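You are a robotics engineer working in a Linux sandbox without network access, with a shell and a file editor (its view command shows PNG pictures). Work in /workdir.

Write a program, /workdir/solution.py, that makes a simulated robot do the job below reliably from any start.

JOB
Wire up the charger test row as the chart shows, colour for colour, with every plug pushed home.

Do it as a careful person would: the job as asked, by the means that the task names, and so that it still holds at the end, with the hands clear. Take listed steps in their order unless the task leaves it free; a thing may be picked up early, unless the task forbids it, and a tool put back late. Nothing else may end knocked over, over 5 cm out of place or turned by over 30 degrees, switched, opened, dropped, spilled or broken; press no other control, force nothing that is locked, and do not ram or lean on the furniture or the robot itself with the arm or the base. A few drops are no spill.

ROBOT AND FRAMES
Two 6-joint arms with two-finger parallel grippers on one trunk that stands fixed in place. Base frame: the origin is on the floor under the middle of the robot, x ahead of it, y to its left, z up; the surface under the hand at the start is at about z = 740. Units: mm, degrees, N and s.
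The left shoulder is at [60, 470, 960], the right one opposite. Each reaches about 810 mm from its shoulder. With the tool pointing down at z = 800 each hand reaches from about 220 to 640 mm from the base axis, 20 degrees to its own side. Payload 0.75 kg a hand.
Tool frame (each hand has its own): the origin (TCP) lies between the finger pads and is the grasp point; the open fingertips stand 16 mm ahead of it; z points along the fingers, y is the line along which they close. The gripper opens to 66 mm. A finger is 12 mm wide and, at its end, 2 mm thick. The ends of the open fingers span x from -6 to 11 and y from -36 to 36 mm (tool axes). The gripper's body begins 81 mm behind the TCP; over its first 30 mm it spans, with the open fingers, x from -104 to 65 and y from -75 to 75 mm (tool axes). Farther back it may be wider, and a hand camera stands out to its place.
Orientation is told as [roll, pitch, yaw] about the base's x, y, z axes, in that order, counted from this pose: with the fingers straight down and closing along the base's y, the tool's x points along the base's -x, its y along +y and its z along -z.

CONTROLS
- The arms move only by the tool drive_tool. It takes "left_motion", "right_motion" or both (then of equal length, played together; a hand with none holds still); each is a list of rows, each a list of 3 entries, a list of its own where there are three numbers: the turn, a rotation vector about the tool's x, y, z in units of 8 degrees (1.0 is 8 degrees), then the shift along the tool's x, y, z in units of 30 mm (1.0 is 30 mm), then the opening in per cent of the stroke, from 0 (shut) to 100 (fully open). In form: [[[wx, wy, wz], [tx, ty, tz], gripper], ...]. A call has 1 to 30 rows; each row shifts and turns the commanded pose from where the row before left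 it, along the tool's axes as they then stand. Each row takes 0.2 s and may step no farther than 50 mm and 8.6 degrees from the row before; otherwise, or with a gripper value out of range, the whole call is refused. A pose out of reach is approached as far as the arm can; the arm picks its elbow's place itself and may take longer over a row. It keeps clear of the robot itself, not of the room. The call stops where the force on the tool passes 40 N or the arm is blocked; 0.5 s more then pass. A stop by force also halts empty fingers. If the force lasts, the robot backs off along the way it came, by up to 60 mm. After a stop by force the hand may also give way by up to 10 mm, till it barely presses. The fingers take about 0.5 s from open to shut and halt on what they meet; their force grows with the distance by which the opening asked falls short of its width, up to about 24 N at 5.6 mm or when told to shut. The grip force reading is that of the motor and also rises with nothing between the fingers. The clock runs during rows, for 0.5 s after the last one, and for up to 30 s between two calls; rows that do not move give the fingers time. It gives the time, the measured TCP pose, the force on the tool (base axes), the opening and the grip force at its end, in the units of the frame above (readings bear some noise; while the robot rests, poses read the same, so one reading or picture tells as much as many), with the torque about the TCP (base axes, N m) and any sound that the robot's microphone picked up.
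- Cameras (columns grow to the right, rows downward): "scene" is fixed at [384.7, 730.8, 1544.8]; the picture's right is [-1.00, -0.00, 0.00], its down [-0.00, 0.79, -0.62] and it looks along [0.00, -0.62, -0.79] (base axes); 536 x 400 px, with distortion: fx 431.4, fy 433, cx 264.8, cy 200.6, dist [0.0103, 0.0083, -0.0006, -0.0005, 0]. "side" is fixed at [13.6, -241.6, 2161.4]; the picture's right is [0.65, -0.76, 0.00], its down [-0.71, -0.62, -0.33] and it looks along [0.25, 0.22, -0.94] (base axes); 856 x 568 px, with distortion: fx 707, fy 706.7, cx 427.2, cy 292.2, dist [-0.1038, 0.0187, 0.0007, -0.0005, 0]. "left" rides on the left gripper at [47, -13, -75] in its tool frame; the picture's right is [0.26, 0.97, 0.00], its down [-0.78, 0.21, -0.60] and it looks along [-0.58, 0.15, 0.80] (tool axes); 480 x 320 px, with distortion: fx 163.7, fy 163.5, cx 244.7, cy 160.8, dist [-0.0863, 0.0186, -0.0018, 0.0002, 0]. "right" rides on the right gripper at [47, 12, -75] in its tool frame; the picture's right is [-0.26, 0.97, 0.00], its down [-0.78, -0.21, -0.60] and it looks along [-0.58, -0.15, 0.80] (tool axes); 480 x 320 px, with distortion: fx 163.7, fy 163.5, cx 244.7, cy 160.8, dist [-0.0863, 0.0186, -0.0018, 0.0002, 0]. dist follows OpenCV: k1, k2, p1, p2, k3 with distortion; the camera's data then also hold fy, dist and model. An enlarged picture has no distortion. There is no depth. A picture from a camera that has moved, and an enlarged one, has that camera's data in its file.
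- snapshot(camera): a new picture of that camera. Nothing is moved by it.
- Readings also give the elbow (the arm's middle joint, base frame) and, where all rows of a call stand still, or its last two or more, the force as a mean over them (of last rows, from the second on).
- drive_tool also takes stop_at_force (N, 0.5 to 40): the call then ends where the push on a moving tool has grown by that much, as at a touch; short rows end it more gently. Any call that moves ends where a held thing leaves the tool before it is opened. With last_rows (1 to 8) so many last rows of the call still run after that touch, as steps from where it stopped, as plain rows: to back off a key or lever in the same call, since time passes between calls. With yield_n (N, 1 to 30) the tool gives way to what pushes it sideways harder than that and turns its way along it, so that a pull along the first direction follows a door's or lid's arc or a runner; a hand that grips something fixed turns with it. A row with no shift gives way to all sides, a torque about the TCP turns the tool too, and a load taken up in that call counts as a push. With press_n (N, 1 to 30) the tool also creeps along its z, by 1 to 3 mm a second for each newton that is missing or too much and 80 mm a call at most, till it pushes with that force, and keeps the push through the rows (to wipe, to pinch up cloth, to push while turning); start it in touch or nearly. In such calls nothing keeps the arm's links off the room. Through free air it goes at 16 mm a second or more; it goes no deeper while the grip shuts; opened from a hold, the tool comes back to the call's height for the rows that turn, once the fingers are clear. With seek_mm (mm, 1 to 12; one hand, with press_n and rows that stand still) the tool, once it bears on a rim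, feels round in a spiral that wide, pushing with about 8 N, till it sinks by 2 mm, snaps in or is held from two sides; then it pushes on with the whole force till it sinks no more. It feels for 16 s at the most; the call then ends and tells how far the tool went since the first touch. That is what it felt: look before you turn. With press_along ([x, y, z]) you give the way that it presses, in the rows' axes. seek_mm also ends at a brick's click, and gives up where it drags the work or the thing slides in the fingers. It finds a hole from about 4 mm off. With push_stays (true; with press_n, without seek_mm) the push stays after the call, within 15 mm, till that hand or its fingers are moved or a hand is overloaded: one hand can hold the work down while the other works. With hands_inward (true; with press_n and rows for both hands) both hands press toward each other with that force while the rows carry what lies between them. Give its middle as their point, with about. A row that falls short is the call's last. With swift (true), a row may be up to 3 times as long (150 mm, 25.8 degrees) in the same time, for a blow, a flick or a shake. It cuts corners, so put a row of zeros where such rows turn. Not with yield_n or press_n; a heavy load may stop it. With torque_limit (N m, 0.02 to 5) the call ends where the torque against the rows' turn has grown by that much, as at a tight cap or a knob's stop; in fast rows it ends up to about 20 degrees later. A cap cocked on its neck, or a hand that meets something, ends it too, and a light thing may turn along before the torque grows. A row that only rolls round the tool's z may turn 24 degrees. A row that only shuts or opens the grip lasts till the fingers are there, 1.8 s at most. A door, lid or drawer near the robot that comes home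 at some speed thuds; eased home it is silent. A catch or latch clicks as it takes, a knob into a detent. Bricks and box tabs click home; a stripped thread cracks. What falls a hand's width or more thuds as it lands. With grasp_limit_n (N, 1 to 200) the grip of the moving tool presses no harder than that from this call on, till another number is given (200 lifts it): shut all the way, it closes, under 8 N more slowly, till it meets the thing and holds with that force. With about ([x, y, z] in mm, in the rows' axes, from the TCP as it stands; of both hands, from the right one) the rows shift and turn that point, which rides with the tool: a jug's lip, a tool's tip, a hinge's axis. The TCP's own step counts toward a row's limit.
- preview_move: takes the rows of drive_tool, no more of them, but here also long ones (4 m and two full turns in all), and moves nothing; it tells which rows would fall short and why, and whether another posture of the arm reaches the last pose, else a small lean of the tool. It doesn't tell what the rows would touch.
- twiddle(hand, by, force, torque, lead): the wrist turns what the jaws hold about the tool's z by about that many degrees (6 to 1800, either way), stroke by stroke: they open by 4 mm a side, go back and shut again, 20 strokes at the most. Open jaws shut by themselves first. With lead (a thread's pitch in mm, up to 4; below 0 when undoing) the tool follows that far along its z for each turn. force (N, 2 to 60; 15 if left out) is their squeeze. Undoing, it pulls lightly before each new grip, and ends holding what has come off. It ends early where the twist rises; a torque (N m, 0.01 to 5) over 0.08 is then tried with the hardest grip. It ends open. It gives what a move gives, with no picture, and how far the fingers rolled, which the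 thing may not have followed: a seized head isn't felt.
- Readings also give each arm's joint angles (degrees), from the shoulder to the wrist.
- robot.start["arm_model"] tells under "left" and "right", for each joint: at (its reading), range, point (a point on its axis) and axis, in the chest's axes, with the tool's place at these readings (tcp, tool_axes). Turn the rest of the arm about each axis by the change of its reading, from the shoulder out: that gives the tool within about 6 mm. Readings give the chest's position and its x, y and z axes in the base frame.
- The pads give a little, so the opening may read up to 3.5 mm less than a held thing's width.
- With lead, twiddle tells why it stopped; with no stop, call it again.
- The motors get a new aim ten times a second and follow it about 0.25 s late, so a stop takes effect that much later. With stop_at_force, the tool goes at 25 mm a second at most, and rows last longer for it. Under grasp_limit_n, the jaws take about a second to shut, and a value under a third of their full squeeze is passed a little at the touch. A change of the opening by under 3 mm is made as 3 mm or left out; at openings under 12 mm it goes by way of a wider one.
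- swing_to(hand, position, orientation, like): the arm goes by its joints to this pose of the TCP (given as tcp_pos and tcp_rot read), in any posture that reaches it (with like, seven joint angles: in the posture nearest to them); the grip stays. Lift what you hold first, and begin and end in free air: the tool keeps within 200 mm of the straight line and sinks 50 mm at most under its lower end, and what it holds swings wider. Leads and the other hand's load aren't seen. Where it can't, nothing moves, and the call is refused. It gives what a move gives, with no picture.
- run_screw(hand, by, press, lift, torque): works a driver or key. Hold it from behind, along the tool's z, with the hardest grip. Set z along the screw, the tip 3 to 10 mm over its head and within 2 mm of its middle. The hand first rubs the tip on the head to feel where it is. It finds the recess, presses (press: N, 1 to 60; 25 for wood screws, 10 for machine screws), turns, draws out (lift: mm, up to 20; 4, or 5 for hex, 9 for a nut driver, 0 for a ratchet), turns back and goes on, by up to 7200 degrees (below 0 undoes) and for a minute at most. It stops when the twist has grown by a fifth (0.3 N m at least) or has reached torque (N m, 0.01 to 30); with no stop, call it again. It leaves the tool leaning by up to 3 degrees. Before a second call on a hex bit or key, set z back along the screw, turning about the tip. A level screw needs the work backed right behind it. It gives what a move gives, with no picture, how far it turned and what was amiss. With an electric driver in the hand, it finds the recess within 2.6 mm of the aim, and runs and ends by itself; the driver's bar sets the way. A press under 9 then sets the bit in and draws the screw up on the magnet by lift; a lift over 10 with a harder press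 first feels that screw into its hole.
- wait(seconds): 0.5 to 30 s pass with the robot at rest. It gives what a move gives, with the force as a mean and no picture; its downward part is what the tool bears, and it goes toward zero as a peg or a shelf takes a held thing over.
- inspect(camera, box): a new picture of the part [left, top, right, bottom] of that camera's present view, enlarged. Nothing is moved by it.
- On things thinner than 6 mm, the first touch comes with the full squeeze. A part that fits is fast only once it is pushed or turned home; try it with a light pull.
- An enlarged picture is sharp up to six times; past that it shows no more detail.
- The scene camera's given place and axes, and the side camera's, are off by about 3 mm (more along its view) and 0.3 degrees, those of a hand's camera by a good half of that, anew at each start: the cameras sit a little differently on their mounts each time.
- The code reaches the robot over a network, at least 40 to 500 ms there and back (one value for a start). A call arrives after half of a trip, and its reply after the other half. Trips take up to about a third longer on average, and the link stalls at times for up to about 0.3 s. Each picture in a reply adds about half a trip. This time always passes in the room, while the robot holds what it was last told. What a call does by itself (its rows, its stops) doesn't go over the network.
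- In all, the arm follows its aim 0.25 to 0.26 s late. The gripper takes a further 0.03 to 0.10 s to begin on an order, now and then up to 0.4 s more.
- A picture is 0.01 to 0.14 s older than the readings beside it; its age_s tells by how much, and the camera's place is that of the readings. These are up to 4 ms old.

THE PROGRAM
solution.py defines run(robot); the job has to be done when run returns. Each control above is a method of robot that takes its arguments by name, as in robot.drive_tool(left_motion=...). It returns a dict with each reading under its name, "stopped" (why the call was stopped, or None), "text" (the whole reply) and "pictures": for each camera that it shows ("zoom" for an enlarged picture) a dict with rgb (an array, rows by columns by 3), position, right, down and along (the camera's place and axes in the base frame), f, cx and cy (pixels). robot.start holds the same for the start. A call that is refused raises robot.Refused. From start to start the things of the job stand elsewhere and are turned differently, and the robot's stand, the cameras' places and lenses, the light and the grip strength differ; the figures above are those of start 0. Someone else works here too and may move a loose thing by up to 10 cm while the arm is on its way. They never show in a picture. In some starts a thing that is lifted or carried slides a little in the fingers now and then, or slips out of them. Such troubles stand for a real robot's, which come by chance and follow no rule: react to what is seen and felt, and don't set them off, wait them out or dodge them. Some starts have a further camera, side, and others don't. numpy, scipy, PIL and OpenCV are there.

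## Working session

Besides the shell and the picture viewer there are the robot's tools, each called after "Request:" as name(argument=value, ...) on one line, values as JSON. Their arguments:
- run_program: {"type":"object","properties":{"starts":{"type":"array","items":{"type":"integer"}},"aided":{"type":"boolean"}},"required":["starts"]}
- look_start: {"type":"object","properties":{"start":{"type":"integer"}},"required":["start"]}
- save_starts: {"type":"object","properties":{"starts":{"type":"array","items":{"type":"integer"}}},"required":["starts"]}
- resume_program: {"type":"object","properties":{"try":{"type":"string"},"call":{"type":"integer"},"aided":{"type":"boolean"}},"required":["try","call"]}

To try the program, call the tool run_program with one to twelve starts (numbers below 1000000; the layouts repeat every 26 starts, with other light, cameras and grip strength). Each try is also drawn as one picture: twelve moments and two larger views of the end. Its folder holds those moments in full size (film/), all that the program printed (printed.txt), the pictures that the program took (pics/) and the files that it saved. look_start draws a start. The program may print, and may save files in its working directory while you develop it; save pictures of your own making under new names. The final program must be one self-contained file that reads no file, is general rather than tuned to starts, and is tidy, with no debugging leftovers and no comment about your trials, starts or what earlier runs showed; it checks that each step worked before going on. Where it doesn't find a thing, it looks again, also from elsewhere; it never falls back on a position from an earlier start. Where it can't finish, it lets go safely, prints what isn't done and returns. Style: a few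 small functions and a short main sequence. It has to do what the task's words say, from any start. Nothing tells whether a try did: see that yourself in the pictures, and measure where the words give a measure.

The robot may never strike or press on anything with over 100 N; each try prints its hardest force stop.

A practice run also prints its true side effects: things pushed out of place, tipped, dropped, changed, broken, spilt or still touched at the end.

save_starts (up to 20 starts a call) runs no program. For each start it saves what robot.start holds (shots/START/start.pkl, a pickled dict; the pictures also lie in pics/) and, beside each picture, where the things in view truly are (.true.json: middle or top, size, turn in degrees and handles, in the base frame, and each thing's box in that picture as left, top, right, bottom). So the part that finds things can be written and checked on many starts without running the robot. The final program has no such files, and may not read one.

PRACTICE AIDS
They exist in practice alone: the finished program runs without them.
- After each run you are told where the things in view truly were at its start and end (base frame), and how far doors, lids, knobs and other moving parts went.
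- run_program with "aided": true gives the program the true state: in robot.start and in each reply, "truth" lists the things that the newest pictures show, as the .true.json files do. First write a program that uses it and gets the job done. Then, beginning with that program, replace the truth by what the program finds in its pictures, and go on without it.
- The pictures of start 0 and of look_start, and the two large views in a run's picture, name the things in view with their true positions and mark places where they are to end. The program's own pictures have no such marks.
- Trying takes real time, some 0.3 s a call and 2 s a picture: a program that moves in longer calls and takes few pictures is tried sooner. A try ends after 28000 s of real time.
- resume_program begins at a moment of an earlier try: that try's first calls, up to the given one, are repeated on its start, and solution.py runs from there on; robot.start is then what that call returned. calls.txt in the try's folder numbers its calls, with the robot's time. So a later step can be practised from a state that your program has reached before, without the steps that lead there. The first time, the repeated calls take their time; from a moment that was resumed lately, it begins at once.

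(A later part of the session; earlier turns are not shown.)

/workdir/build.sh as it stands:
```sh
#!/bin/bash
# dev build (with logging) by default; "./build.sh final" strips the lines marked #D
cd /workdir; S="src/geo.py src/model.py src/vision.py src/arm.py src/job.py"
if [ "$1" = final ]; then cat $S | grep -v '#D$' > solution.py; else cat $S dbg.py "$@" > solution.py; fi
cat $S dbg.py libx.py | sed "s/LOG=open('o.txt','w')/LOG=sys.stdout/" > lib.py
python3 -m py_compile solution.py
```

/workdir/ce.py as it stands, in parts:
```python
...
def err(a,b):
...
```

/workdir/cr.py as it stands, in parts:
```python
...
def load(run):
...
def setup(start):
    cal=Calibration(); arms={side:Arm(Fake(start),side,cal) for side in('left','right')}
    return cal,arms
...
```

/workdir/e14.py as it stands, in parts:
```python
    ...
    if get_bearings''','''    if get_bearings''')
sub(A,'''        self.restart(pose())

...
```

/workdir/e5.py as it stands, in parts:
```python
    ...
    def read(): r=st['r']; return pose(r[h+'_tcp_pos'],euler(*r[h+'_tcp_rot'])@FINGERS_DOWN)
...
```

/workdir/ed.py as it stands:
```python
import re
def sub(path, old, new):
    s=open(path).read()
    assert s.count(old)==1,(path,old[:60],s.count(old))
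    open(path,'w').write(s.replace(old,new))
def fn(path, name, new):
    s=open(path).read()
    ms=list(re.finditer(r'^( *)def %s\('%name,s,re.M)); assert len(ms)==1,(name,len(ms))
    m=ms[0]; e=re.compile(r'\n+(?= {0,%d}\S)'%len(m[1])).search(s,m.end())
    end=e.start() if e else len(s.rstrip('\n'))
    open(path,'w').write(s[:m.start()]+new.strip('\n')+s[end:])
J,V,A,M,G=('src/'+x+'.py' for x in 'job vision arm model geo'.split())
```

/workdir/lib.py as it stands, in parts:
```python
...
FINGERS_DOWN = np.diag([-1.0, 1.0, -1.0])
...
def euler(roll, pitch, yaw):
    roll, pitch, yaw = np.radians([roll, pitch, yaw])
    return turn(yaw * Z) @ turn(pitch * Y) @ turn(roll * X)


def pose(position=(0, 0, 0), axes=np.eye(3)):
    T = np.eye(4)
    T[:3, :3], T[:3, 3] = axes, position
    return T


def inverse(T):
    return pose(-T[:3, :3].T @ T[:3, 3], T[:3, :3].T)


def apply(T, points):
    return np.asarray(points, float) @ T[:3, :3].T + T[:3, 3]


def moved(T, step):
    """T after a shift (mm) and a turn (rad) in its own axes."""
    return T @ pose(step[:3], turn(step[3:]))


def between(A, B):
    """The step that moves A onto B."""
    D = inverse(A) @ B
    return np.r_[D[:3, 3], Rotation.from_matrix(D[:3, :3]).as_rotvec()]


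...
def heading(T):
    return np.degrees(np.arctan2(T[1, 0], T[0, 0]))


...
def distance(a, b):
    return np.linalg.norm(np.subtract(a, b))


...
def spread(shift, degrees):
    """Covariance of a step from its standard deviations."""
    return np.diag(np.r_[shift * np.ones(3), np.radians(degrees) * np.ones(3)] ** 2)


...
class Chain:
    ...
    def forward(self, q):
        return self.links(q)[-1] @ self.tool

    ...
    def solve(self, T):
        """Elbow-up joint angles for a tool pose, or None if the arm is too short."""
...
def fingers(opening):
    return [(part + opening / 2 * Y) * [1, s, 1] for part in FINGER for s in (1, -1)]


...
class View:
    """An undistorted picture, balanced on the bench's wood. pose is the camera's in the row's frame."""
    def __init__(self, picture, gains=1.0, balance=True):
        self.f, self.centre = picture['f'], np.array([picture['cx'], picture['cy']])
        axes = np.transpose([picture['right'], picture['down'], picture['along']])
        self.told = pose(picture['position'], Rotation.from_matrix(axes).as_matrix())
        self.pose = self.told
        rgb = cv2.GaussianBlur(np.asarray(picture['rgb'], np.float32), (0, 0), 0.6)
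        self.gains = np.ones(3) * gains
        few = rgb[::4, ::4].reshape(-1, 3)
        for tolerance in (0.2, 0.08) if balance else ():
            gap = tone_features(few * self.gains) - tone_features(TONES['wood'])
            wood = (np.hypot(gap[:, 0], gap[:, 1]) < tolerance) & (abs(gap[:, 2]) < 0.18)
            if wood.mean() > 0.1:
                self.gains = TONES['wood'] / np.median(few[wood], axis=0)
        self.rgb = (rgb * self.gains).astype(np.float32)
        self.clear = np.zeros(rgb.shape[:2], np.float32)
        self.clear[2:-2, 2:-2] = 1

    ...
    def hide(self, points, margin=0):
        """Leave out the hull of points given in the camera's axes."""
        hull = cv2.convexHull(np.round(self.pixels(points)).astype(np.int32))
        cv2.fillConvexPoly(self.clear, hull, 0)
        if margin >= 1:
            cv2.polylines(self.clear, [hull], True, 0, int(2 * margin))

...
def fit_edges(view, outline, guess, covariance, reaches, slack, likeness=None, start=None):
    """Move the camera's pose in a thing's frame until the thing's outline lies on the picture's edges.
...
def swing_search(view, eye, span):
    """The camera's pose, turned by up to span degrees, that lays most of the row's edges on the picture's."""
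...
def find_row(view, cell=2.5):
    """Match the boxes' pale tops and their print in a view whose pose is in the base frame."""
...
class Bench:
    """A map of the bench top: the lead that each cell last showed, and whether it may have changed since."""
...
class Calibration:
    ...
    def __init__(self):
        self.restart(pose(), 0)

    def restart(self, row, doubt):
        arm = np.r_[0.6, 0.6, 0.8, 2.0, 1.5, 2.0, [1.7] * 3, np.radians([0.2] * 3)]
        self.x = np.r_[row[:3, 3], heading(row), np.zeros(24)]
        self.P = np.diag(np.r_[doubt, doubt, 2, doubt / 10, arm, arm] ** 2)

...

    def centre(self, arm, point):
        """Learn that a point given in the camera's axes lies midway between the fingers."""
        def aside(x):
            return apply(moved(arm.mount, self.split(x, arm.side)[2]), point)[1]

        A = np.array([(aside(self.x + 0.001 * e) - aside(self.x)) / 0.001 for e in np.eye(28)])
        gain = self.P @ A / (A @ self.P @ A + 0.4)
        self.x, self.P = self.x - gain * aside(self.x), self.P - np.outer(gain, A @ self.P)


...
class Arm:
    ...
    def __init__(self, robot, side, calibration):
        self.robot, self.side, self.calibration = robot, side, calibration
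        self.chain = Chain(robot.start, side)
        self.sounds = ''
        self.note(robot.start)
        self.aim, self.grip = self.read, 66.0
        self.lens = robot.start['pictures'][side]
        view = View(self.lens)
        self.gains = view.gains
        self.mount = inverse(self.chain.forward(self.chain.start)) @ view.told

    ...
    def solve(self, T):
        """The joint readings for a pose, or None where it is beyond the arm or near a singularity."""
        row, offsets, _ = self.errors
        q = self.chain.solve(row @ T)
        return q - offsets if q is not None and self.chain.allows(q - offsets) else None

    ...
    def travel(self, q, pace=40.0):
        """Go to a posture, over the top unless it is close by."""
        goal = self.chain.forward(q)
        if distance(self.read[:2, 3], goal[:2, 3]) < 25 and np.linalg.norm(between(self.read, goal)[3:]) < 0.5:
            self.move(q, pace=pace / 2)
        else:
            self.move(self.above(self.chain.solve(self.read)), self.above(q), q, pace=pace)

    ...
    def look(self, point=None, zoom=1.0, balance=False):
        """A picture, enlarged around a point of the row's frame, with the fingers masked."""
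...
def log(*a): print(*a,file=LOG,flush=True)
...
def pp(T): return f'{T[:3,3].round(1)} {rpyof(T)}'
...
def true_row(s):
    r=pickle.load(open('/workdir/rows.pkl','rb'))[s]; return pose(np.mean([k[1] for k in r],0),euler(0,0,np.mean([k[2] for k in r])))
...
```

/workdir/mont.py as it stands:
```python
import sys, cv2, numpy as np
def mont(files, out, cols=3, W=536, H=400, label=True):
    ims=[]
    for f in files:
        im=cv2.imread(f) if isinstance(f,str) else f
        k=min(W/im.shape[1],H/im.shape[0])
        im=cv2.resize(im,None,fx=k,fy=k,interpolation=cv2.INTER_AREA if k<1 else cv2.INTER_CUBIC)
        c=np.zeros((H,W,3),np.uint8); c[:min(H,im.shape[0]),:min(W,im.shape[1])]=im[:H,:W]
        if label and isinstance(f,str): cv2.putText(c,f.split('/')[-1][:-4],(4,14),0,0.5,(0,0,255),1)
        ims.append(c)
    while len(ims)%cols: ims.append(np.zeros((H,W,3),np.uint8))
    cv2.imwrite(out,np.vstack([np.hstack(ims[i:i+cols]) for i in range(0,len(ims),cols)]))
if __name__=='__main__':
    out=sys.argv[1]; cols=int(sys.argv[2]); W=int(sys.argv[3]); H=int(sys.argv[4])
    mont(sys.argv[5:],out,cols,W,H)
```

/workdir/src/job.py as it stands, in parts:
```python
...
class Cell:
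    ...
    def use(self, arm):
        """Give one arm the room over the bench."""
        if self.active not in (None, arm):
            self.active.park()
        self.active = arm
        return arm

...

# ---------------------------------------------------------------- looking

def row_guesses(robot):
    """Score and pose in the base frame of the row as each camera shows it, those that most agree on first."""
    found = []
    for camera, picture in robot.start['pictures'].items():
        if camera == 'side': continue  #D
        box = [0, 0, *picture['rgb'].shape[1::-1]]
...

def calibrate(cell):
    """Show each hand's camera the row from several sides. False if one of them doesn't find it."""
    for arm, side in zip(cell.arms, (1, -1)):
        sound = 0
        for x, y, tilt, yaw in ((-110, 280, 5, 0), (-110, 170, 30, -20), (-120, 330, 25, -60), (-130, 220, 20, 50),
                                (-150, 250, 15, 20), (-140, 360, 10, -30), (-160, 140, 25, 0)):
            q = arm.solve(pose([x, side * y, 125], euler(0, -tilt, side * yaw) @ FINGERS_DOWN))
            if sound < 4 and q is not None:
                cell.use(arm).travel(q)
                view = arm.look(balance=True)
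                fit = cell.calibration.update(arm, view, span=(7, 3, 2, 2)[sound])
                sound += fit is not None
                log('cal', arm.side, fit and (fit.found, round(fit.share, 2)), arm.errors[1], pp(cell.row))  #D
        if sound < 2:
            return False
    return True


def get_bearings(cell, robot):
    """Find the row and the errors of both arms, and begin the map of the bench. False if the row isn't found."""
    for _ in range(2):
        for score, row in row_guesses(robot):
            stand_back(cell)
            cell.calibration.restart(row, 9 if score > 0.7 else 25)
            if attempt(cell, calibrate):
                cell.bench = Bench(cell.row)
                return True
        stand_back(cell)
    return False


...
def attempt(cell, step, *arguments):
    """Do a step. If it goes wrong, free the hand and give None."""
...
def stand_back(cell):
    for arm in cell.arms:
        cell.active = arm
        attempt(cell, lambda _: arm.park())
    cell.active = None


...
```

```bash
cd /workdir && grep -n 'calibration\.\|\.told' src/job.py src/vision.py | grep -v '#D' && python3 - <<'E'
from ed import *
s=open(A).read()
a=s.index('    def restart(self, row, doubt):'); b=s.index('    def centre(self, arm, point):')
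s=s[:a]+'''    def restart(self, row, doubt=0.0):
        arm = np.r_[0.7, 0.6, 0.8, 2.5, 1.5, 2.5, [1.7] * 3, np.radians([0.2] * 3)]
        self.x = np.r_[row[:3, 3], heading(row), np.zeros(24)]
        self.P = np.diag(np.r_[doubt, doubt, 2, doubt / 6, arm, arm] ** 2)

    @staticmethod
    def split(x, side):
        own = x[4:16] if side == 'left' else x[16:]
        return pose(x[:3], euler(0, 0, x[3])), own[:6], own[6:]

    def camera(self, arm, view, x):
        row, offsets, mount = self.split(x, arm.side)
        error = arm.chain.forward(view.joints + offsets) @ inverse(arm.chain.forward(view.joints))
        return inverse(row) @ moved(error @ view.told, mount)

    def update(self, arm, view, search=False):
        """Fit the row in a view of this arm's camera, and learn from the fit if it is sound."""
        guess = self.camera(arm, view, self.x)
        A = np.transpose([between(guess, self.camera(arm, view, self.x + 0.001 * e)) / 0.001 for e in np.eye(28)])
        S = A @ self.P @ A.T + spread(0.5, 0.15)
        reach, span = max(3.0, view.f / 60), np.clip(2.5 * np.degrees(S.diagonal()[3:].max() ** 0.5), 2, 8)
        fit = fit_edges(view, row_outline, guess, S, np.r_[reach, np.geomspace(reach, 2, 5)], 0.6,
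                        start=swing_search(view, guess, span) if search else None)
        step = between(guess, fit.pose)
        weight = np.linalg.inv(S)
        if fit.found < 20 or fit.share < (0.55 if search else 0.4) or step @ weight @ step > 30:
            return None
        gain = self.P @ A.T @ weight
        self.x = self.x + gain @ step
        self.P = self.P - gain @ (S - fit.covariance) @ gain.T + 1e-4 * np.diag(np.diag(self.P))
        view.pose = fit.pose
        return fit

    def learn(self, sightings, guess):
        """Fit the views of both arms from scratch. A false fit misleads all later ones, so that is done in many
        orders, from the guessed row and from the best so far. True if most views of each arm fit in the end."""
        runs, shuffled = [], np.random.default_rng(0).permutation
        for turn in range(10):
            best = max(runs, key=first, default=None)
            self.restart(*((self.split(best[1], 'left')[0], 12) if turn % 2 else (guess, 25)))
            fits = [(arm.side, self.update(arm, view, search=True)) for arm, view in shuffled(sightings)]
            runs.append((sum(fit.merit for _, fit in fits if fit), self.x, self.P, [side for side, fit in fits if not fit]))
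            log('cal', turn, round(runs[-1][0]), [fit and round(fit.share, 2) for _, fit in fits], pp(self.split(self.x, 'left')[0]), self.x[4:10], self.x[16:22])  #D
        _, self.x, self.P, misfits = max(runs, key=first)
        return max(misfits.count('left'), misfits.count('right')) < len(sightings) / 6

'''+s[b:]
s=s.replace("self.restart(pose(), 0)","self.restart(pose())")
s=s.replace("""        self.gains = view.gains
        view.pose = self.calibration""","""        self.gains, view.joints = view.gains, self.joints
        view.pose = self.calibration""")
open(A,'w').write(s)
sub(V,"        self.pose = self.told\n","        self.pose, self.joints = self.told, None\n")
E
./build.sh; cat > ce2.py <<'E'
from ce import *
import lib
def mk(arm,rec):
    side,q,op,p=rec; arm.joints=q; arm.opening=op
    view=View(p,arm.gains,True); arm.gains=view.gains; view.joints=q
    for part in fingers(op): view.hide(apply(inverse(arm.camera),part),view.f/160)
    return view
def go(start,recs,g):
    cal,arms=setup(start); M=[]
    lib.log=lambda *a: M.append(a[2])
    ok=cal.learn([(arms[r[0]],mk(arms[r[0]],r)) for r in recs],g)
    return ok,arms,M
if __name__=='__main__':
  rng=np.random.default_rng(int(sys.argv[1]))
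  for run in runs[int(sys.argv[1])::2]:
    s,start,rows,recs=load(run); T=true_row(s%26)
    recs=[r for side in('left','right') for r in [r for r in recs if r[0]==side][:4]]
    t=time.time(); ok,ref,M=go(start,recs,T); print(s,'ref',ok,M,round(time.time()-t),flush=True)
    G=[find_row(View(p))[1] for p in rows[1:]]; G=[g for g in G if distance(g[:3,3],T[:3,3])<80]
    G+=[pose(T[:3,3]+np.r_[rng.normal(0,18,2),0],euler(0,0,heading(T)+rng.normal(0,4.5))) for _ in range(3-len(G))]
    for g in G:
        ok,arms,M=go(start,recs,g)
        print('  ',(g[:2,3]-T[:2,3]).round(),round(heading(g)-heading(T),1),ok,'e%.1f'%err(ref,arms),M,flush=True)
E
(export OMP_NUM_THREADS=1 OPENBLAS_NUM_THREADS=1; python3 ce2.py 0 > /tmp/ce0.txt 2>&1 & python3 ce2.py 1 > /tmp/ce1.txt 2>&1; wait); cat /tmp/ce0.txt /tmp/ce1.txt
```

```text
src/job.py:507:                fit = cell.calibration.update(arm, view, span=(7, 3, 2, 2)[sound])
src/job.py:520:            cell.calibration.restart(row, 9 if score > 0.7 else 25)
src/job.py:543:    cell.calibration.update(arm, view)
src/job.py:726:    arm.calibration.centre(arm, sighted[:3, 3])
src/job.py:941:    cell.calibration.update(arm, arm.look())
src/vision.py:31:        self.told = pose(picture['position'], Rotation.from_matrix(axes).as_matrix())
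src/vision.py:32:        self.pose = self.told
39 ref True [972, 971, 970, 968, 970, 973, 970, 968, 971, 972] 8
   [-26.   2.] 8.5 True e0.3 [737, 971, 577, 971, 314, 971, 533, 968, 970, 970]
   [ 9. 15.] 2.5 True e0.0 [972, 971, 969, 968, 972, 973, 971, 968, 969, 972]
   [ 2. -2.] 2.9 True e0.3 [796, 971, 741, 970, 792, 972, 968, 969, 970, 971]
42 ref True [1012, 999, 1013, 1015, 1009, 1016, 1009, 1010, 1005, 857] 8
   [-10.   4.] -0.5 True e0.1 [954, 1000, 1010, 1015, 945, 1016, 1010, 1009, 1005, 710]
   [20. -1.] 5.5 True e0.0 [857, 1000, 1013, 1014, 902, 1016, 752, 1008, 1003, 711]
   [  2. -10.] 1.6 True e0.0 [1012, 1000, 1011, 1015, 1006, 1016, 1010, 1007, 1008, 710]
44 ref True [898, 889, 900, 899, 899, 899, 898, 897, 890, 891] 6
   [-7. -5.] -0.5 True e1.0 [898, 889, 898, 899, 898, 900, 899, 896, 887, 889]
   [12. 14.] 1.0 True e0.6 [723, 890, 897, 899, 721, 899, 899, 897, 889, 891]
   [23. 17.] -3.2 True e1.1 [722, 889, 897, 899, 595, 900, 751, 897, 894, 889]
47 ref True [867, 863, 864, 862, 866, 863, 864, 863, 781, 863] 5
   [-23. -11.] 0.2 True e0.4 [720, 862, 863, 863, 720, 863, 866, 863, 779, 865]
   [-42.  -4.] -5.6 True e1.5 [783, 863, 861, 862, 865, 864, 864, 863, 530, 863]
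   [-13. -10.] -1.4 True e0.4 [819, 865, 522, 862, 811, 862, 865, 864, 779, 861]
50 ref True [977, 979, 978, 979, 977, 985, 976, 979, 963, 982] 6
   [ 24. -31.] 7.0 True e0.0 [767, 979, 112, 980, 48, 986, 780, 977, 149, 980]
   [ 7. 19.] -0.6 True e0.2 [123, 190, 431, 981, 770, 986, 976, 979, 974, 982]
   [ 25. -12.] 1.6 True e0.2 [980, 977, 977, 980, 981, 986, 976, 979, 347, 980]
66 ref True [857, 856, 883, 886, 853, 510, 893, 883, 871, 865] 5
   [-15.  10.] -2.0 True e0.4 [890, 854, 884, 884, 885, 511, 894, 884, 857, 870]
   [-25.  -6.] -2.0 True e0.4 [857, 855, 572, 887, 854, 510, 894, 883, 872, 872]
   [16.  2.] -3.3 True e0.9 [722, 854, 882, 886, 719, 510, 894, 885, 856, 852]
82 ref True [1004, 1000, 1006, 983, 1005, 1007, 1007, 981, 1005, 1001] 5
   [13. -1.] -6.5 True e1.6 [834, 1000, 1006, 1006, 687, 1007, 869, 1004, 1006, 1000]
   [22. 15.] -0.5 True e0.3 [623, 1000, 570, 1007, 430, 1005, 1009, 980, 1007, 998]
   [-17.  -8.] 1.0 True e0.1 [949, 1000, 1008, 983, 946, 1007, 1008, 980, 1004, 1000]
84 ref True [960, 966, 958, 960, 960, 966, 961, 961, 962, 962] 5
   [-11.  12.] 1.0 True e0.0 [964, 965, 960, 960, 959, 965, 959, 961, 959, 961]
   [-18.  -4.] -0.7 True e0.5 [958, 965, 960, 959, 956, 965, 958, 961, 961, 962]
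   [10.  4.] 1.6 True e0.0 [960, 966, 958, 959, 962, 964, 955, 962, 961, 961]
86 ref True [986, 986, 985, 989, 987, 936, 983, 987, 983, 988] 6
   [-20.  -7.] -8.0 True e0.4 [613, 985, 984, 988, 985, 984, 984, 988, 624, 987]
   [-12.  -2.] 3.5 True e0.0 [811, 985, 641, 989, 810, 985, 980, 988, 984, 987]
   [ 27. -23.] 6.8 True e0.0 [717, 985, 981, 990, 412, 937, 582, 988, 975, 988]
88 ref True [890, 888, 933, 941, 892, 901, 933, 943, 934, 936] 6
   [-5.  4.] -3.5 True e0.0 [745, 930, 934, 941, 381, 902, 931, 945, 933, 937]
   [-4. 17.] -5.0 True e0.0 [751, 890, 187, 941, 757, 902, 933, 945, 537, 936]
   [24. 14.] 1.2 True e0.0 [936, 931, 933, 941, 937, 933, 770, 944, 453, 937]
41 ref True [595, 989, 980, 985, 985, 959, 980, 985, 985, 983] 8
   [ 21. -13.] -0.5 True e0.5 [901, 988, 979, 983, 986, 959, 981, 986, 983, 985]
   [-9. -9.] -5.0 True e1.2 [295, 464, 985, 981, 295, 991, 979, 986, 135, 983]
   [ 6. 15.] 1.5 True e1.1 [988, 953, 980, 982, 987, 991, 980, 985, 985, 984]
43 ref True [918, 919, 918, 921, 917, 923, 923, 917, 918, 920] 7
   [-27. -12.] 8.5 True e0.8 [759, 921, 552, 923, 313, 923, 717, 915, 918, 920]
   [ 4. 34.] -3.5 True e0.1 [770, 921, 266, 922, 767, 923, 921, 916, 92, 920]
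   [-23.  16.] 2.0 True e0.2 [875, 921, 788, 922, 875, 925, 793, 916, 823, 920]
45 ref True [1008, 996, 1008, 1003, 1003, 999, 1014, 1001, 1000, 996] 6
   [1. 8.] 1.0 True e0.2 [1008, 997, 1007, 1003, 1005, 1000, 1014, 1001, 1000, 997]
   [10.  0.] 4.0 True e0.3 [992, 997, 1004, 1003, 988, 999, 1013, 1002, 998, 996]
   [-10.  10.] 1.6 True e0.6 [988, 997, 1008, 1002, 983, 1000, 1008, 1001, 997, 996]
49 ref True [930, 872, 929, 925, 921, 928, 930, 920, 884, 923] 5
   [-6. -0.] 1.0 True e1.1 [887, 917, 922, 925, 872, 927, 521, 921, 919, 922]
   [-14.   1.] -2.0 True e0.2 [931, 875, 929, 926, 921, 928, 928, 920, 876, 923]
   [5. 1.] 2.5 True e0.9 [758, 918, 927, 926, 747, 928, 927, 921, 920, 921]
51 ref True [899, 808, 896, 888, 905, 659, 505, 889, 891, 901] 6
   [ -3. -22.] 5.5 True e1.3 [704, 809, 449, 887, 339, 658, 393, 888, 889, 903]
   [-24. -32.] -5.0 True e1.8 [825, 810, 514, 888, 904, 895, 611, 888, 626, 901]
   [-13.  -3.] -2.2 True e0.5 [828, 808, 856, 888, 907, 658, 393, 886, 601, 902]
72 ref True [904, 898, 896, 904, 898, 906, 901, 894, 899, 896] 5
   [ -7. -19.] -2.0 True e0.2 [870, 897, 895, 901, 856, 909, 893, 896, 898, 897]
   [-18.   3.] -5.0 True e0.3 [828, 900, 895, 900, 717, 907, 892, 897, 329, 895]
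   [11.  1.] -1.3 True e0.0 [903, 900, 896, 903, 897, 908, 899, 894, 898, 894]
83 ref True [876, 873, 876, 873, 876, 877, 875, 874, 876, 878] 5
   [14. 14.] -3.5 True e0.5 [693, 873, 873, 873, 685, 878, 872, 876, 877, 877]
   [-14.  -5.] 0.0 True e0.0 [877, 872, 875, 873, 876, 878, 876, 874, 876, 878]
   [-5. 23.] 4.5 True e0.1 [876, 873, 779, 872, 874, 877, 875, 874, 787, 878]
85 ref True [874, 869, 870, 870, 872, 872, 872, 868, 828, 871] 6
   [  2. -11.] -6.5 True e0.2 [675, 868, 869, 869, 672, 871, 871, 870, 872, 870]
   [-4. -9.] -2.0 True e0.1 [873, 868, 869, 870, 871, 872, 872, 868, 814, 870]
   [-49. -34.] -0.8 True e1.2 [599, 868, 871, 871, 568, 872, 767, 872, 383, 870]
87 ref True [867, 863, 870, 877, 864, 872, 876, 877, 868, 865] 6
   [-2. 17.] -6.5 True e0.6 [463, 860, 125, 876, 245, 870, 870, 877, 140, 866]
   [-8.  4.] 1.0 True e0.5 [867, 863, 870, 877, 865, 840, 876, 877, 867, 866]
   [ 38. -20.] -1.7 True e0.5 [804, 862, 868, 877, 700, 839, 876, 878, 864, 865]
89 ref True [933, 931, 929, 931, 931, 934, 932, 931, 930, 932] 5
   [-3. -3.] 1.0 True e0.1 [932, 931, 930, 930, 929, 933, 931, 931, 931, 931]
   [13. 21.] 4.0 True e0.1 [920, 931, 930, 930, 916, 934, 931, 931, 930, 932]
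   [37. 12.] 3.0 True e0.1 [931, 931, 931, 928, 931, 934, 863, 931, 927, 931]
```

```bash
cd /workdir && python3 - <<'E'
from ed import *
fn(J,'calibrate','''def calibrate(cell, row):
    """Show each hand's camera a guessed row from several sides, and learn from that. False if it isn't there."""
    cell.calibration.restart(row)
    sightings = []
    for arm, side in zip(cell.arms, (1, -1)):
        postures = [arm.solve(pose([x, side * y, 125], euler(0, -tilt, side * yaw) @ FINGERS_DOWN))
                    for x, y, tilt, yaw in VIEWPOINTS]
        for q in [q for q in postures if q is not None][:6]:
            cell.use(arm).travel(q)
            sightings.append((arm, arm.look(balance=True)))
    return cell.calibration.learn(sightings, row)
''')
fn(J,'get_bearings','''def get_bearings(cell, robot):
    """Find the row and the errors of both arms, and begin the map of the bench. False if the row isn't found."""
    for _ in range(2):
        for _, row in row_guesses(robot):
            stand_back(cell)
            if attempt(cell, calibrate, row):
                cell.bench = Bench(cell.row)
                return True
        stand_back(cell)
    return False
''')
sub(J,'''# ---------------------------------------------------------------- looking

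''','''# ---------------------------------------------------------------- looking

VIEWPOINTS = ((-110, 280, 5, 0), (-110, 170, 30, -20), (-120, 330, 25, -60), (-130, 220, 20, 50),
              (-150, 250, 15, 20), (-140, 360, 10, -30), (-160, 140, 25, 0))        # x, y, tilt and yaw of the left hand


''')
s=open(A).read()
a=s.index('    def learn(self'); b=s.index('    def centre(self, arm, point):')
s=s[:a]+'''    def learn(self, sightings, guess):
        """Fit the views of both arms from scratch. A false fit misleads all later ones, so that is done in many
        orders, from the guessed row and from the best so far. True if four views of each arm fit in the end."""
        runs, shuffled = [], np.random.default_rng(0).permutation
        for again in (False, True) * 6:
            self.restart(*((self.split(max(runs, key=first)[1], 'left')[0], 12) if again else (guess, 25)))
            fits = [(arm.side, self.update(arm, view, search=True)) for arm, view in shuffled(sightings)]
            sound = Counter(side for side, fit in fits if fit)
            runs.append((sum(fit.merit for _, fit in fits if fit), self.x, self.P, sound))
            log('cal', again, round(runs[-1][0]), [fit and round(fit.share, 2) for _, fit in fits], pp(self.split(self.x, 'left')[0]), self.x[4:10], self.x[16:22])  #D
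        _, self.x, self.P, sound = max(runs, key=first)
        return min(sound['left'], sound['right']) >= 4

'''+s[b:]
open(A,'w').write(s)
E
./build.sh; sed -n '/^def stand_back/,/^def report/p' src/job.py; sed -n 1535,1640p runs/037_start51/o.txt | grep -v '\[d' | cut -c1-170 | grep -vE '^CHECK (red|yellow|green|blue|orange)' | tail -48
```

```text
def stand_back(cell):
    for arm in cell.arms:
        cell.active = arm
        attempt(cell, lambda _: arm.park())
    cell.active = None


def report(cell):
    l [1.54 0.36 4.64] [-0.43 -0.22 -1.28] [-4. -4.  4.]
    l [-0.54 -2.04 -1.85] [0.03 1.39 0.62] [2.4 4.3 4. ]
  lowered [-0.54 -2.04 -1.85] [0.03 1.39 0.62]
    p [12.  0.  0.] [9.82 0.7  0.44] [-11.8  -1.2   2.7] 17.1
    p [16.  0.  0.] [10.23  1.67  0.42] [-25.9 -16.6   2.3] 17.1
    p [20.  0.  0.] [10.31  1.9   0.38] [-29.8 -18.2   1.9] 16.7
STOP right stopped in row 1 (right hand): the force on the tool passed its limit at 40 N (the readings are from after the stop); the commanded pose is now the measured on
    p [25.  0.  0.] [10.15  2.17  0.08] [-30.6  -9.4  -0.8] 16.7
    p [27.  0.  0.] [10.48  2.15  0.18] [-26.8  -1.6   4.7] 16.7
STOP right stopped in row 2 (right hand): the force on the tool passed its limit at 40 N (the readings are from after the stop); the commanded pose is now the measured on
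    p [31.  0.  0.] [10.34  2.45  0.09] [-27.3   0.9   3.8] 16.7
STOP right stopped in row 2 (right hand): the force on the tool passed its limit at 40 N (the readings are from after the stop); the commanded pose is now the measured on
    p [35.  0.  0.] [10.3   2.94  0.27] [-30.9   0.9   4.2] 16.7
RESEATED white (0.0, -27.0, 68.0)
  lagging [ 2.36  2.99 20.89]
  lagging [ 2.06  2.69 19.99]
JOB black (0.0, -99.5, 33.9) [ -14.8 -100.9   33.8] [-0.1 -0.6  1.4] None try 1 t 2715.7 call 1688
  plan stage right 0.48 (20, 0) lies -0.1 clutter 7 0
  sight black [ -12.8 -101.6   32.4] [-5.4  3.6  0.2] 35 0.7 merit 19.5 under 25.4
    l [-0.03 -0.89 12.88] [-0.64 -0.07 -1.54] [-14.  -13.2   2.4]
    l [-0.1   1.05  7.37] [-0.71 -0.98 -2.28] [-12.8 -13.1   2.6]
    l [2.01 0.07 3.44] [-1.6  -1.14 -2.4 ] [-13.  -11.8   3.1]
    l [-0.51 -0.81  0.45] [-1.63 -0.72 -2.68] [3.  1.7 4. ]
  lowered [-0.51 -0.81  0.45] [-1.63 -0.72 -2.68]
    p [12.  0.  0.] [10.57 -0.61 -2.81] [-30.1 -15.4   2.3] 10.6
  EASED [-23.9  -7.8   4.2]
    p [16.  0.  0.] [11.73 -0.38 -2.97] [-23.9  -7.8   4.2] 10.6
    p [20.  0.  0.] [11.89 -0.04 -2.97] [-34.4 -11.4   3.8] 10.6
STOP right stopped in row 1 (right hand): the force on the tool passed its limit at 40 N (the readings are from after the stop); the commanded pose is now the measured on
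    p [25.  0.  0.] [12.14  0.69 -3.14] [-33.2  -7.5   0.3] 11.0
    p [27.  0.  0.] [12.45  0.98 -3.15] [-32.5  -3.4   8.5] 11.0
STOP right stopped in row 2 (right hand): the force on the tool passed its limit at 40 N (the readings are from after the stop); the commanded pose is now the measured on
STOP right stopped in row 1 (right hand): the force on the tool passed its limit at 40 N (the readings are from after the stop); the commanded pose is now the measured on
STOP right stopped in row 6 (right hand): the force on the tool passed its limit at 40 N (the readings are from after the stop); the commanded pose is now the measured on
STOP right stopped in row 6 (right hand): the force on the tool passed its limit at 40 N (the readings are from after the stop); the commanded pose is now the measured on
RESEATED black (0.0, -99.5, 33.9)
  look [ -22.   -319.     48.95] right
  look [ -22.  -159.5   33.9] right
CHECK black (0.0, -99.5, 33.9) 42 0.78 [-1.94 -0.57  1.37] [4.7 1.2 0.2]
  look [-14.  -99.5  33.9] right
CHECK black (0.0, -99.5, 33.9) 47 0.76 [-0.98 -1.07  0.21] [-0.4 -0.2  1. ]
CHECK white (0.0, -179.5, 33.9) 53 0.93 [-0.4  -0.77 -1.36] [ 0.8 -0.9 -0.9]
  look [-22.     0.    48.95] right
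CHECK white (0.0, -27.0, 68.0) 49 0.92 [-1.09  0.88 -0.59] [-0.3  1.4 -0.4]
  look [-22.  159.5  33.9] left
CHECK black (0.0, 99.5, 33.9) 50 0.98 [-0.1  -0.3  -0.47] [-3.2  2.1  2.3]
  look [-22.   319.    48.95] left
END 14 {} real 1728.363403558731
```

```bash
cd /workdir && sed -n 1535,1640p runs/037_start51/o.txt | grep -E -A1 'look|sight|JOB' | grep -E '\[d|look|sight' | paste - - | cut -c1-110 | tail -16; sed -n 725,765p runs/037_start51/o.txt | grep -vE '^    (g|l) ' | cut -c1-180
```

```text
  look [ -22.   -319.     48.95] right	    [d309]
  look [ -22.  -159.5   33.9] right	    [d310]
  look [-14.  -99.5  33.9] right	    [d311]
  look [-22.     0.    48.95] right	    [d312]
  look [-14. -27.  68.] right	    [d313]
  look [-22.  159.5  33.9] left	    [d314]
  look [-22.   319.    48.95] left	    [d315]
  sight white [-13.3 -26.1  66.9] [-0.3 -3.7 -2.1] 49 0.96 merit 24.4 under 60.1	    [d316]
  sight black [ -12.8 -101.6   32.4] [-5.4  3.6  0.2] 35 0.7 merit 19.5 under 25.4	    [d317]
  look [ -22.   -319.     48.95] right	    [d318]
  look [ -22.  -159.5   33.9] right	    [d319]
  look [-14.  -99.5  33.9] right	    [d320]
  look [-22.     0.    48.95] right	    [d321]
  look [-22.  159.5  33.9] left	    [d322]
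  look [-22.   319.    48.95] left	    [d323]
    p [23.  0.  0.] [ 8.27  0.58 -0.76] [-28.6  -9.6   0.3] 10.6
    p [25.  0.  0.] [ 9.19  0.6  -0.34] [-24.7  -7.4  -5. ] 11.0
    p [27.  0.  0.] [10.15  0.6   0.  ] [-28.7  -7.3   1.9] 10.6
    p [29.  0.  0.] [10.42  0.74 -0.  ] [-32.3  -6.9  -5.8] 10.6
    p [31.  0.  0.] [10.62  0.61  0.18] [-30.7  -3.    1.3] 10.6
    p [33.  0.  0.] [10.48  1.26  0.03] [-33.3  -2.7  -5.4] 10.6
    p [35.  0.  0.] [10.69  1.09  0.21] [-28.2   3.8   2.2] 10.6
  held black [-2.2 -0.4 19.5] [179.9 -32.9 179.6] 13 0.87 merit 7.2 open 10.6 moved [ 0.56 -0.32 -0.82  0.29  1.35 -0.07]
  socket 9 1.0 [-0.52  0.23 -0.99]
    [d157]
    p [6. 0. 0.] [ 4.3  -1.46  0.77] [-10.   -4.3   3.3] 10.6
  entered [ 4.3  -1.46  0.77]
    p [12.  0.  0.] [ 4.84 -0.98 -0.25] [-19.5 -10.3   3.3] 10.6
    p [16.  0.  0.] [ 5.38 -0.26 -1.05] [-18.6  -6.8   1.3] 10.6
    p [20.  0.  0.] [ 8.1  -0.1  -1.09] [-20.4  -6.3  -1.1] 10.6
    p [23.  0.  0.] [ 9.16  0.1  -1.4 ] [-28.1  -8.9   1. ] 10.6
    p [25.  0.  0.] [ 9.48  0.25 -1.29] [-28.2  -7.6  -4.8] 10.6
    p [27.  0.  0.] [11.14 -0.01 -1.18] [-21.4   0.7   2. ] 10.6
    p [29.  0.  0.] [11.32  0.35 -1.28] [-31.3  -7.   -4.6] 10.6
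    p [31.  0.  0.] [12.16 -0.03 -0.88] [-25.7   1.1   1.5] 10.6
  HEARD snap right 1338.1
STOP right stopped in row 2 (right hand): the force on the tool passed its limit at 40 N (the readings are from after the stop); the commanded pose is now the measured one [-20.63 
HOME black (0.0, -99.5, 33.9)
  lagging [ 4.53  2.97 19.48]
  look [-63.75 378.75   6.  ] left
    [d158]
  look [-236.25  378.75    6.  ] left
```

```bash
cd /workdir && R=runs/037_start51; python3 mont.py /tmp/m.png 2 900 600 $R/d311* $R/d317* $R/d319* $R/d320*
```

```text
(no output)
```

View /tmp/m.png

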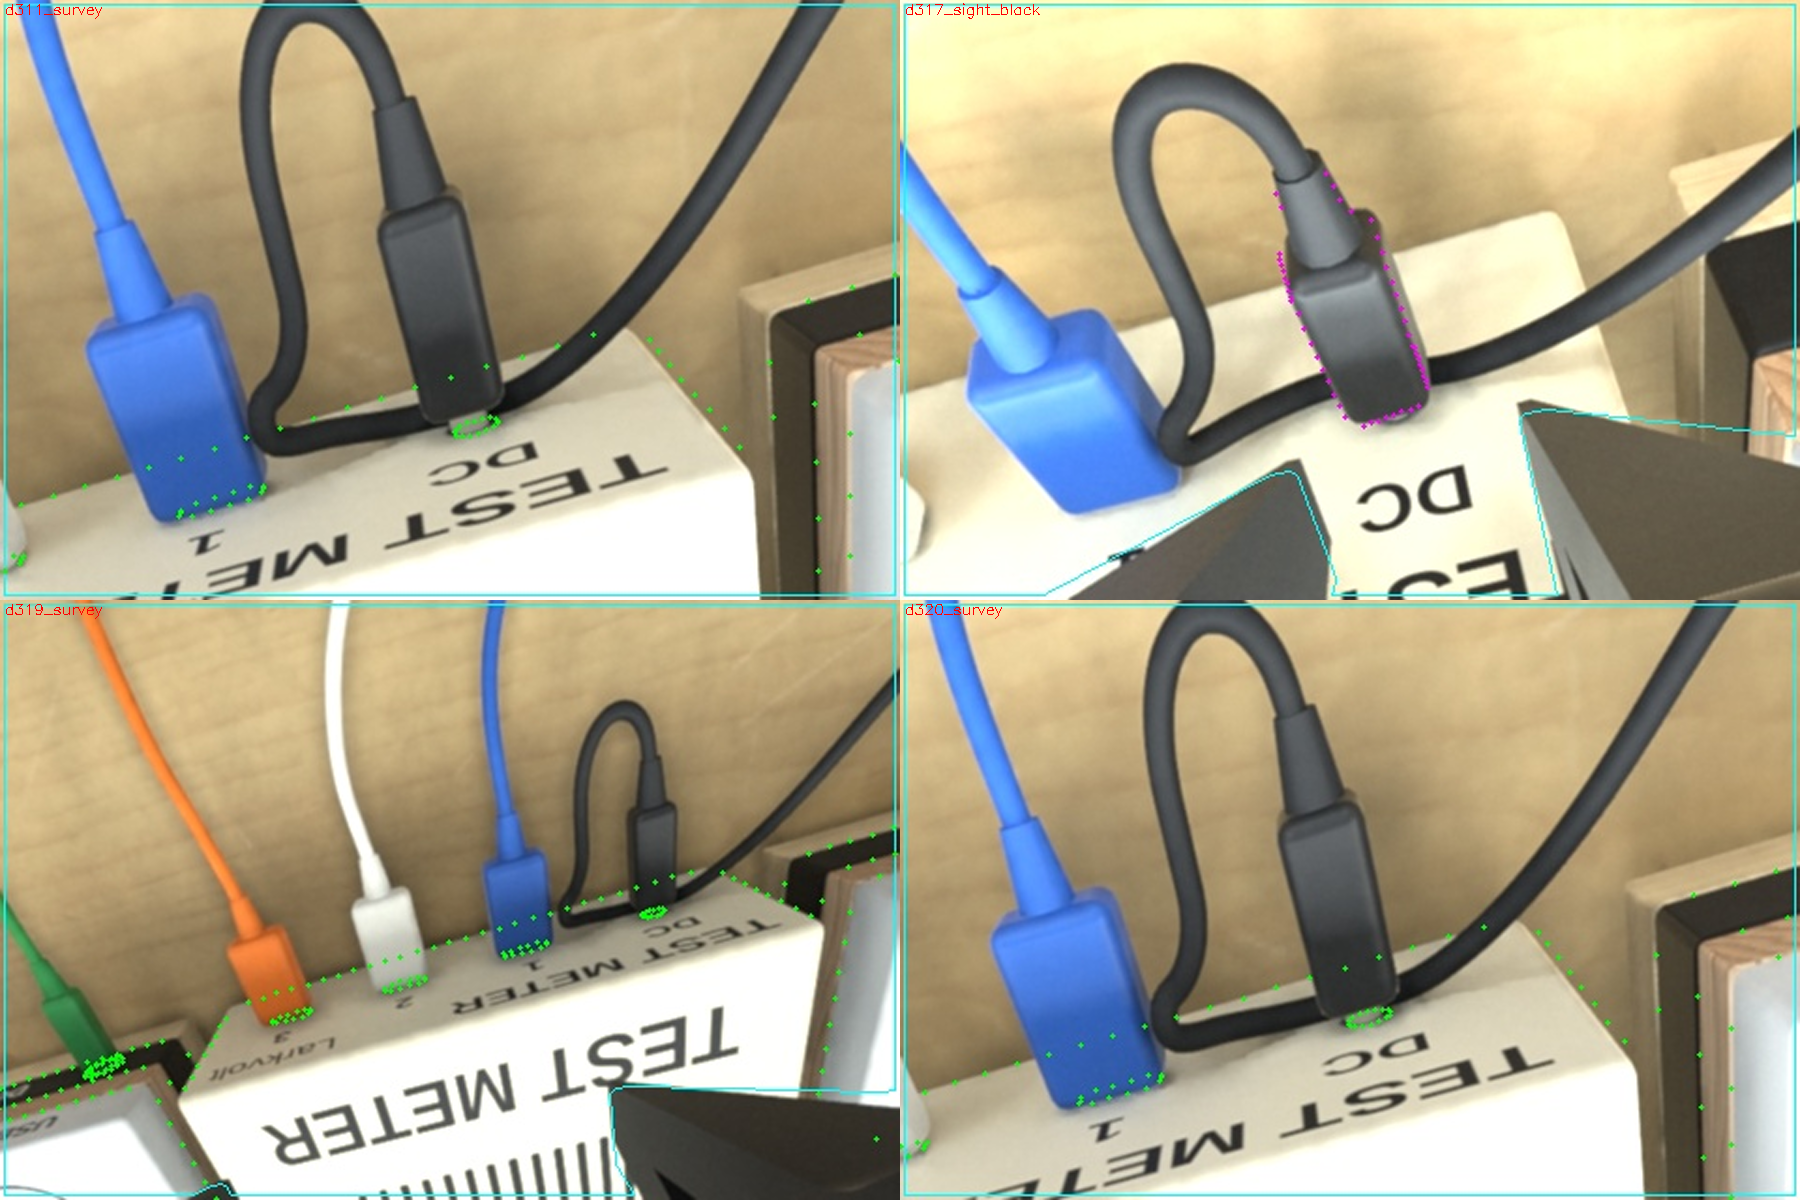

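```bash
cd /workdir && R=runs/037_start51; sed -n 672,722p $R/o.txt | grep -vE '^    (g|l|p) ' | cut -c1-170; python3 mont.py /tmp/m.png 3 640 427 $R/d15[1-7]*.jpg
```

```text
  look [-132.75  -87.75    6.  ] right
    [d149]
  look [-285.75 -254.25    6.  ] right
    [d150]
  look [-287.25  356.25    6.  ] left
    [d151]
  look [-21.75 114.75   6.  ] left
    [d152]
JOB black (0.0, -99.5, 33.9) [-177.2 -153.8    6. ] [  0.   0. 170.] None try 0 t 1216.2 call 736
  sight black [-180.5 -152.     3.8] [ -0.5   1.5 165. ] 50 0.98 merit 31.0 under -2.5
    [d153]
  plan insert right 0.07 (30, 0) lies -0.5 clutter 0 0
  sight black [-181.6 -151.9    5.1] [ -5.7   0.5 164.5] 40 0.82 merit 24.3 under -1.4
    [d154]
  lowered [0.7  0.99 2.26] [-0.74 -0.37  1.1 ]
  held black [-2.2 -0.1 18.1] [ 178.3  -32.  -179.9] 14 0.82 merit 6.8 open 11.0 moved [ 2.27 -1.85 -0.05  3.81  1.56 -0.9 ]
    [d155]
  rides yellow [0.] [35.72]
  insert cost 0.0 roll -1.6611917848217814
  held black [-2.1 -0.1 18.5] [179.6 -31.6 179.5] 14 0.82 merit 8.4 open 11.0 moved [ 0.11 -0.02 -0.36  1.05 -0.43  0.47]
  socket 11 0.85 [-0.64  0.22 -1.1 ]
    [d156]
  entered [ 4.51  0.16 -0.78]
```

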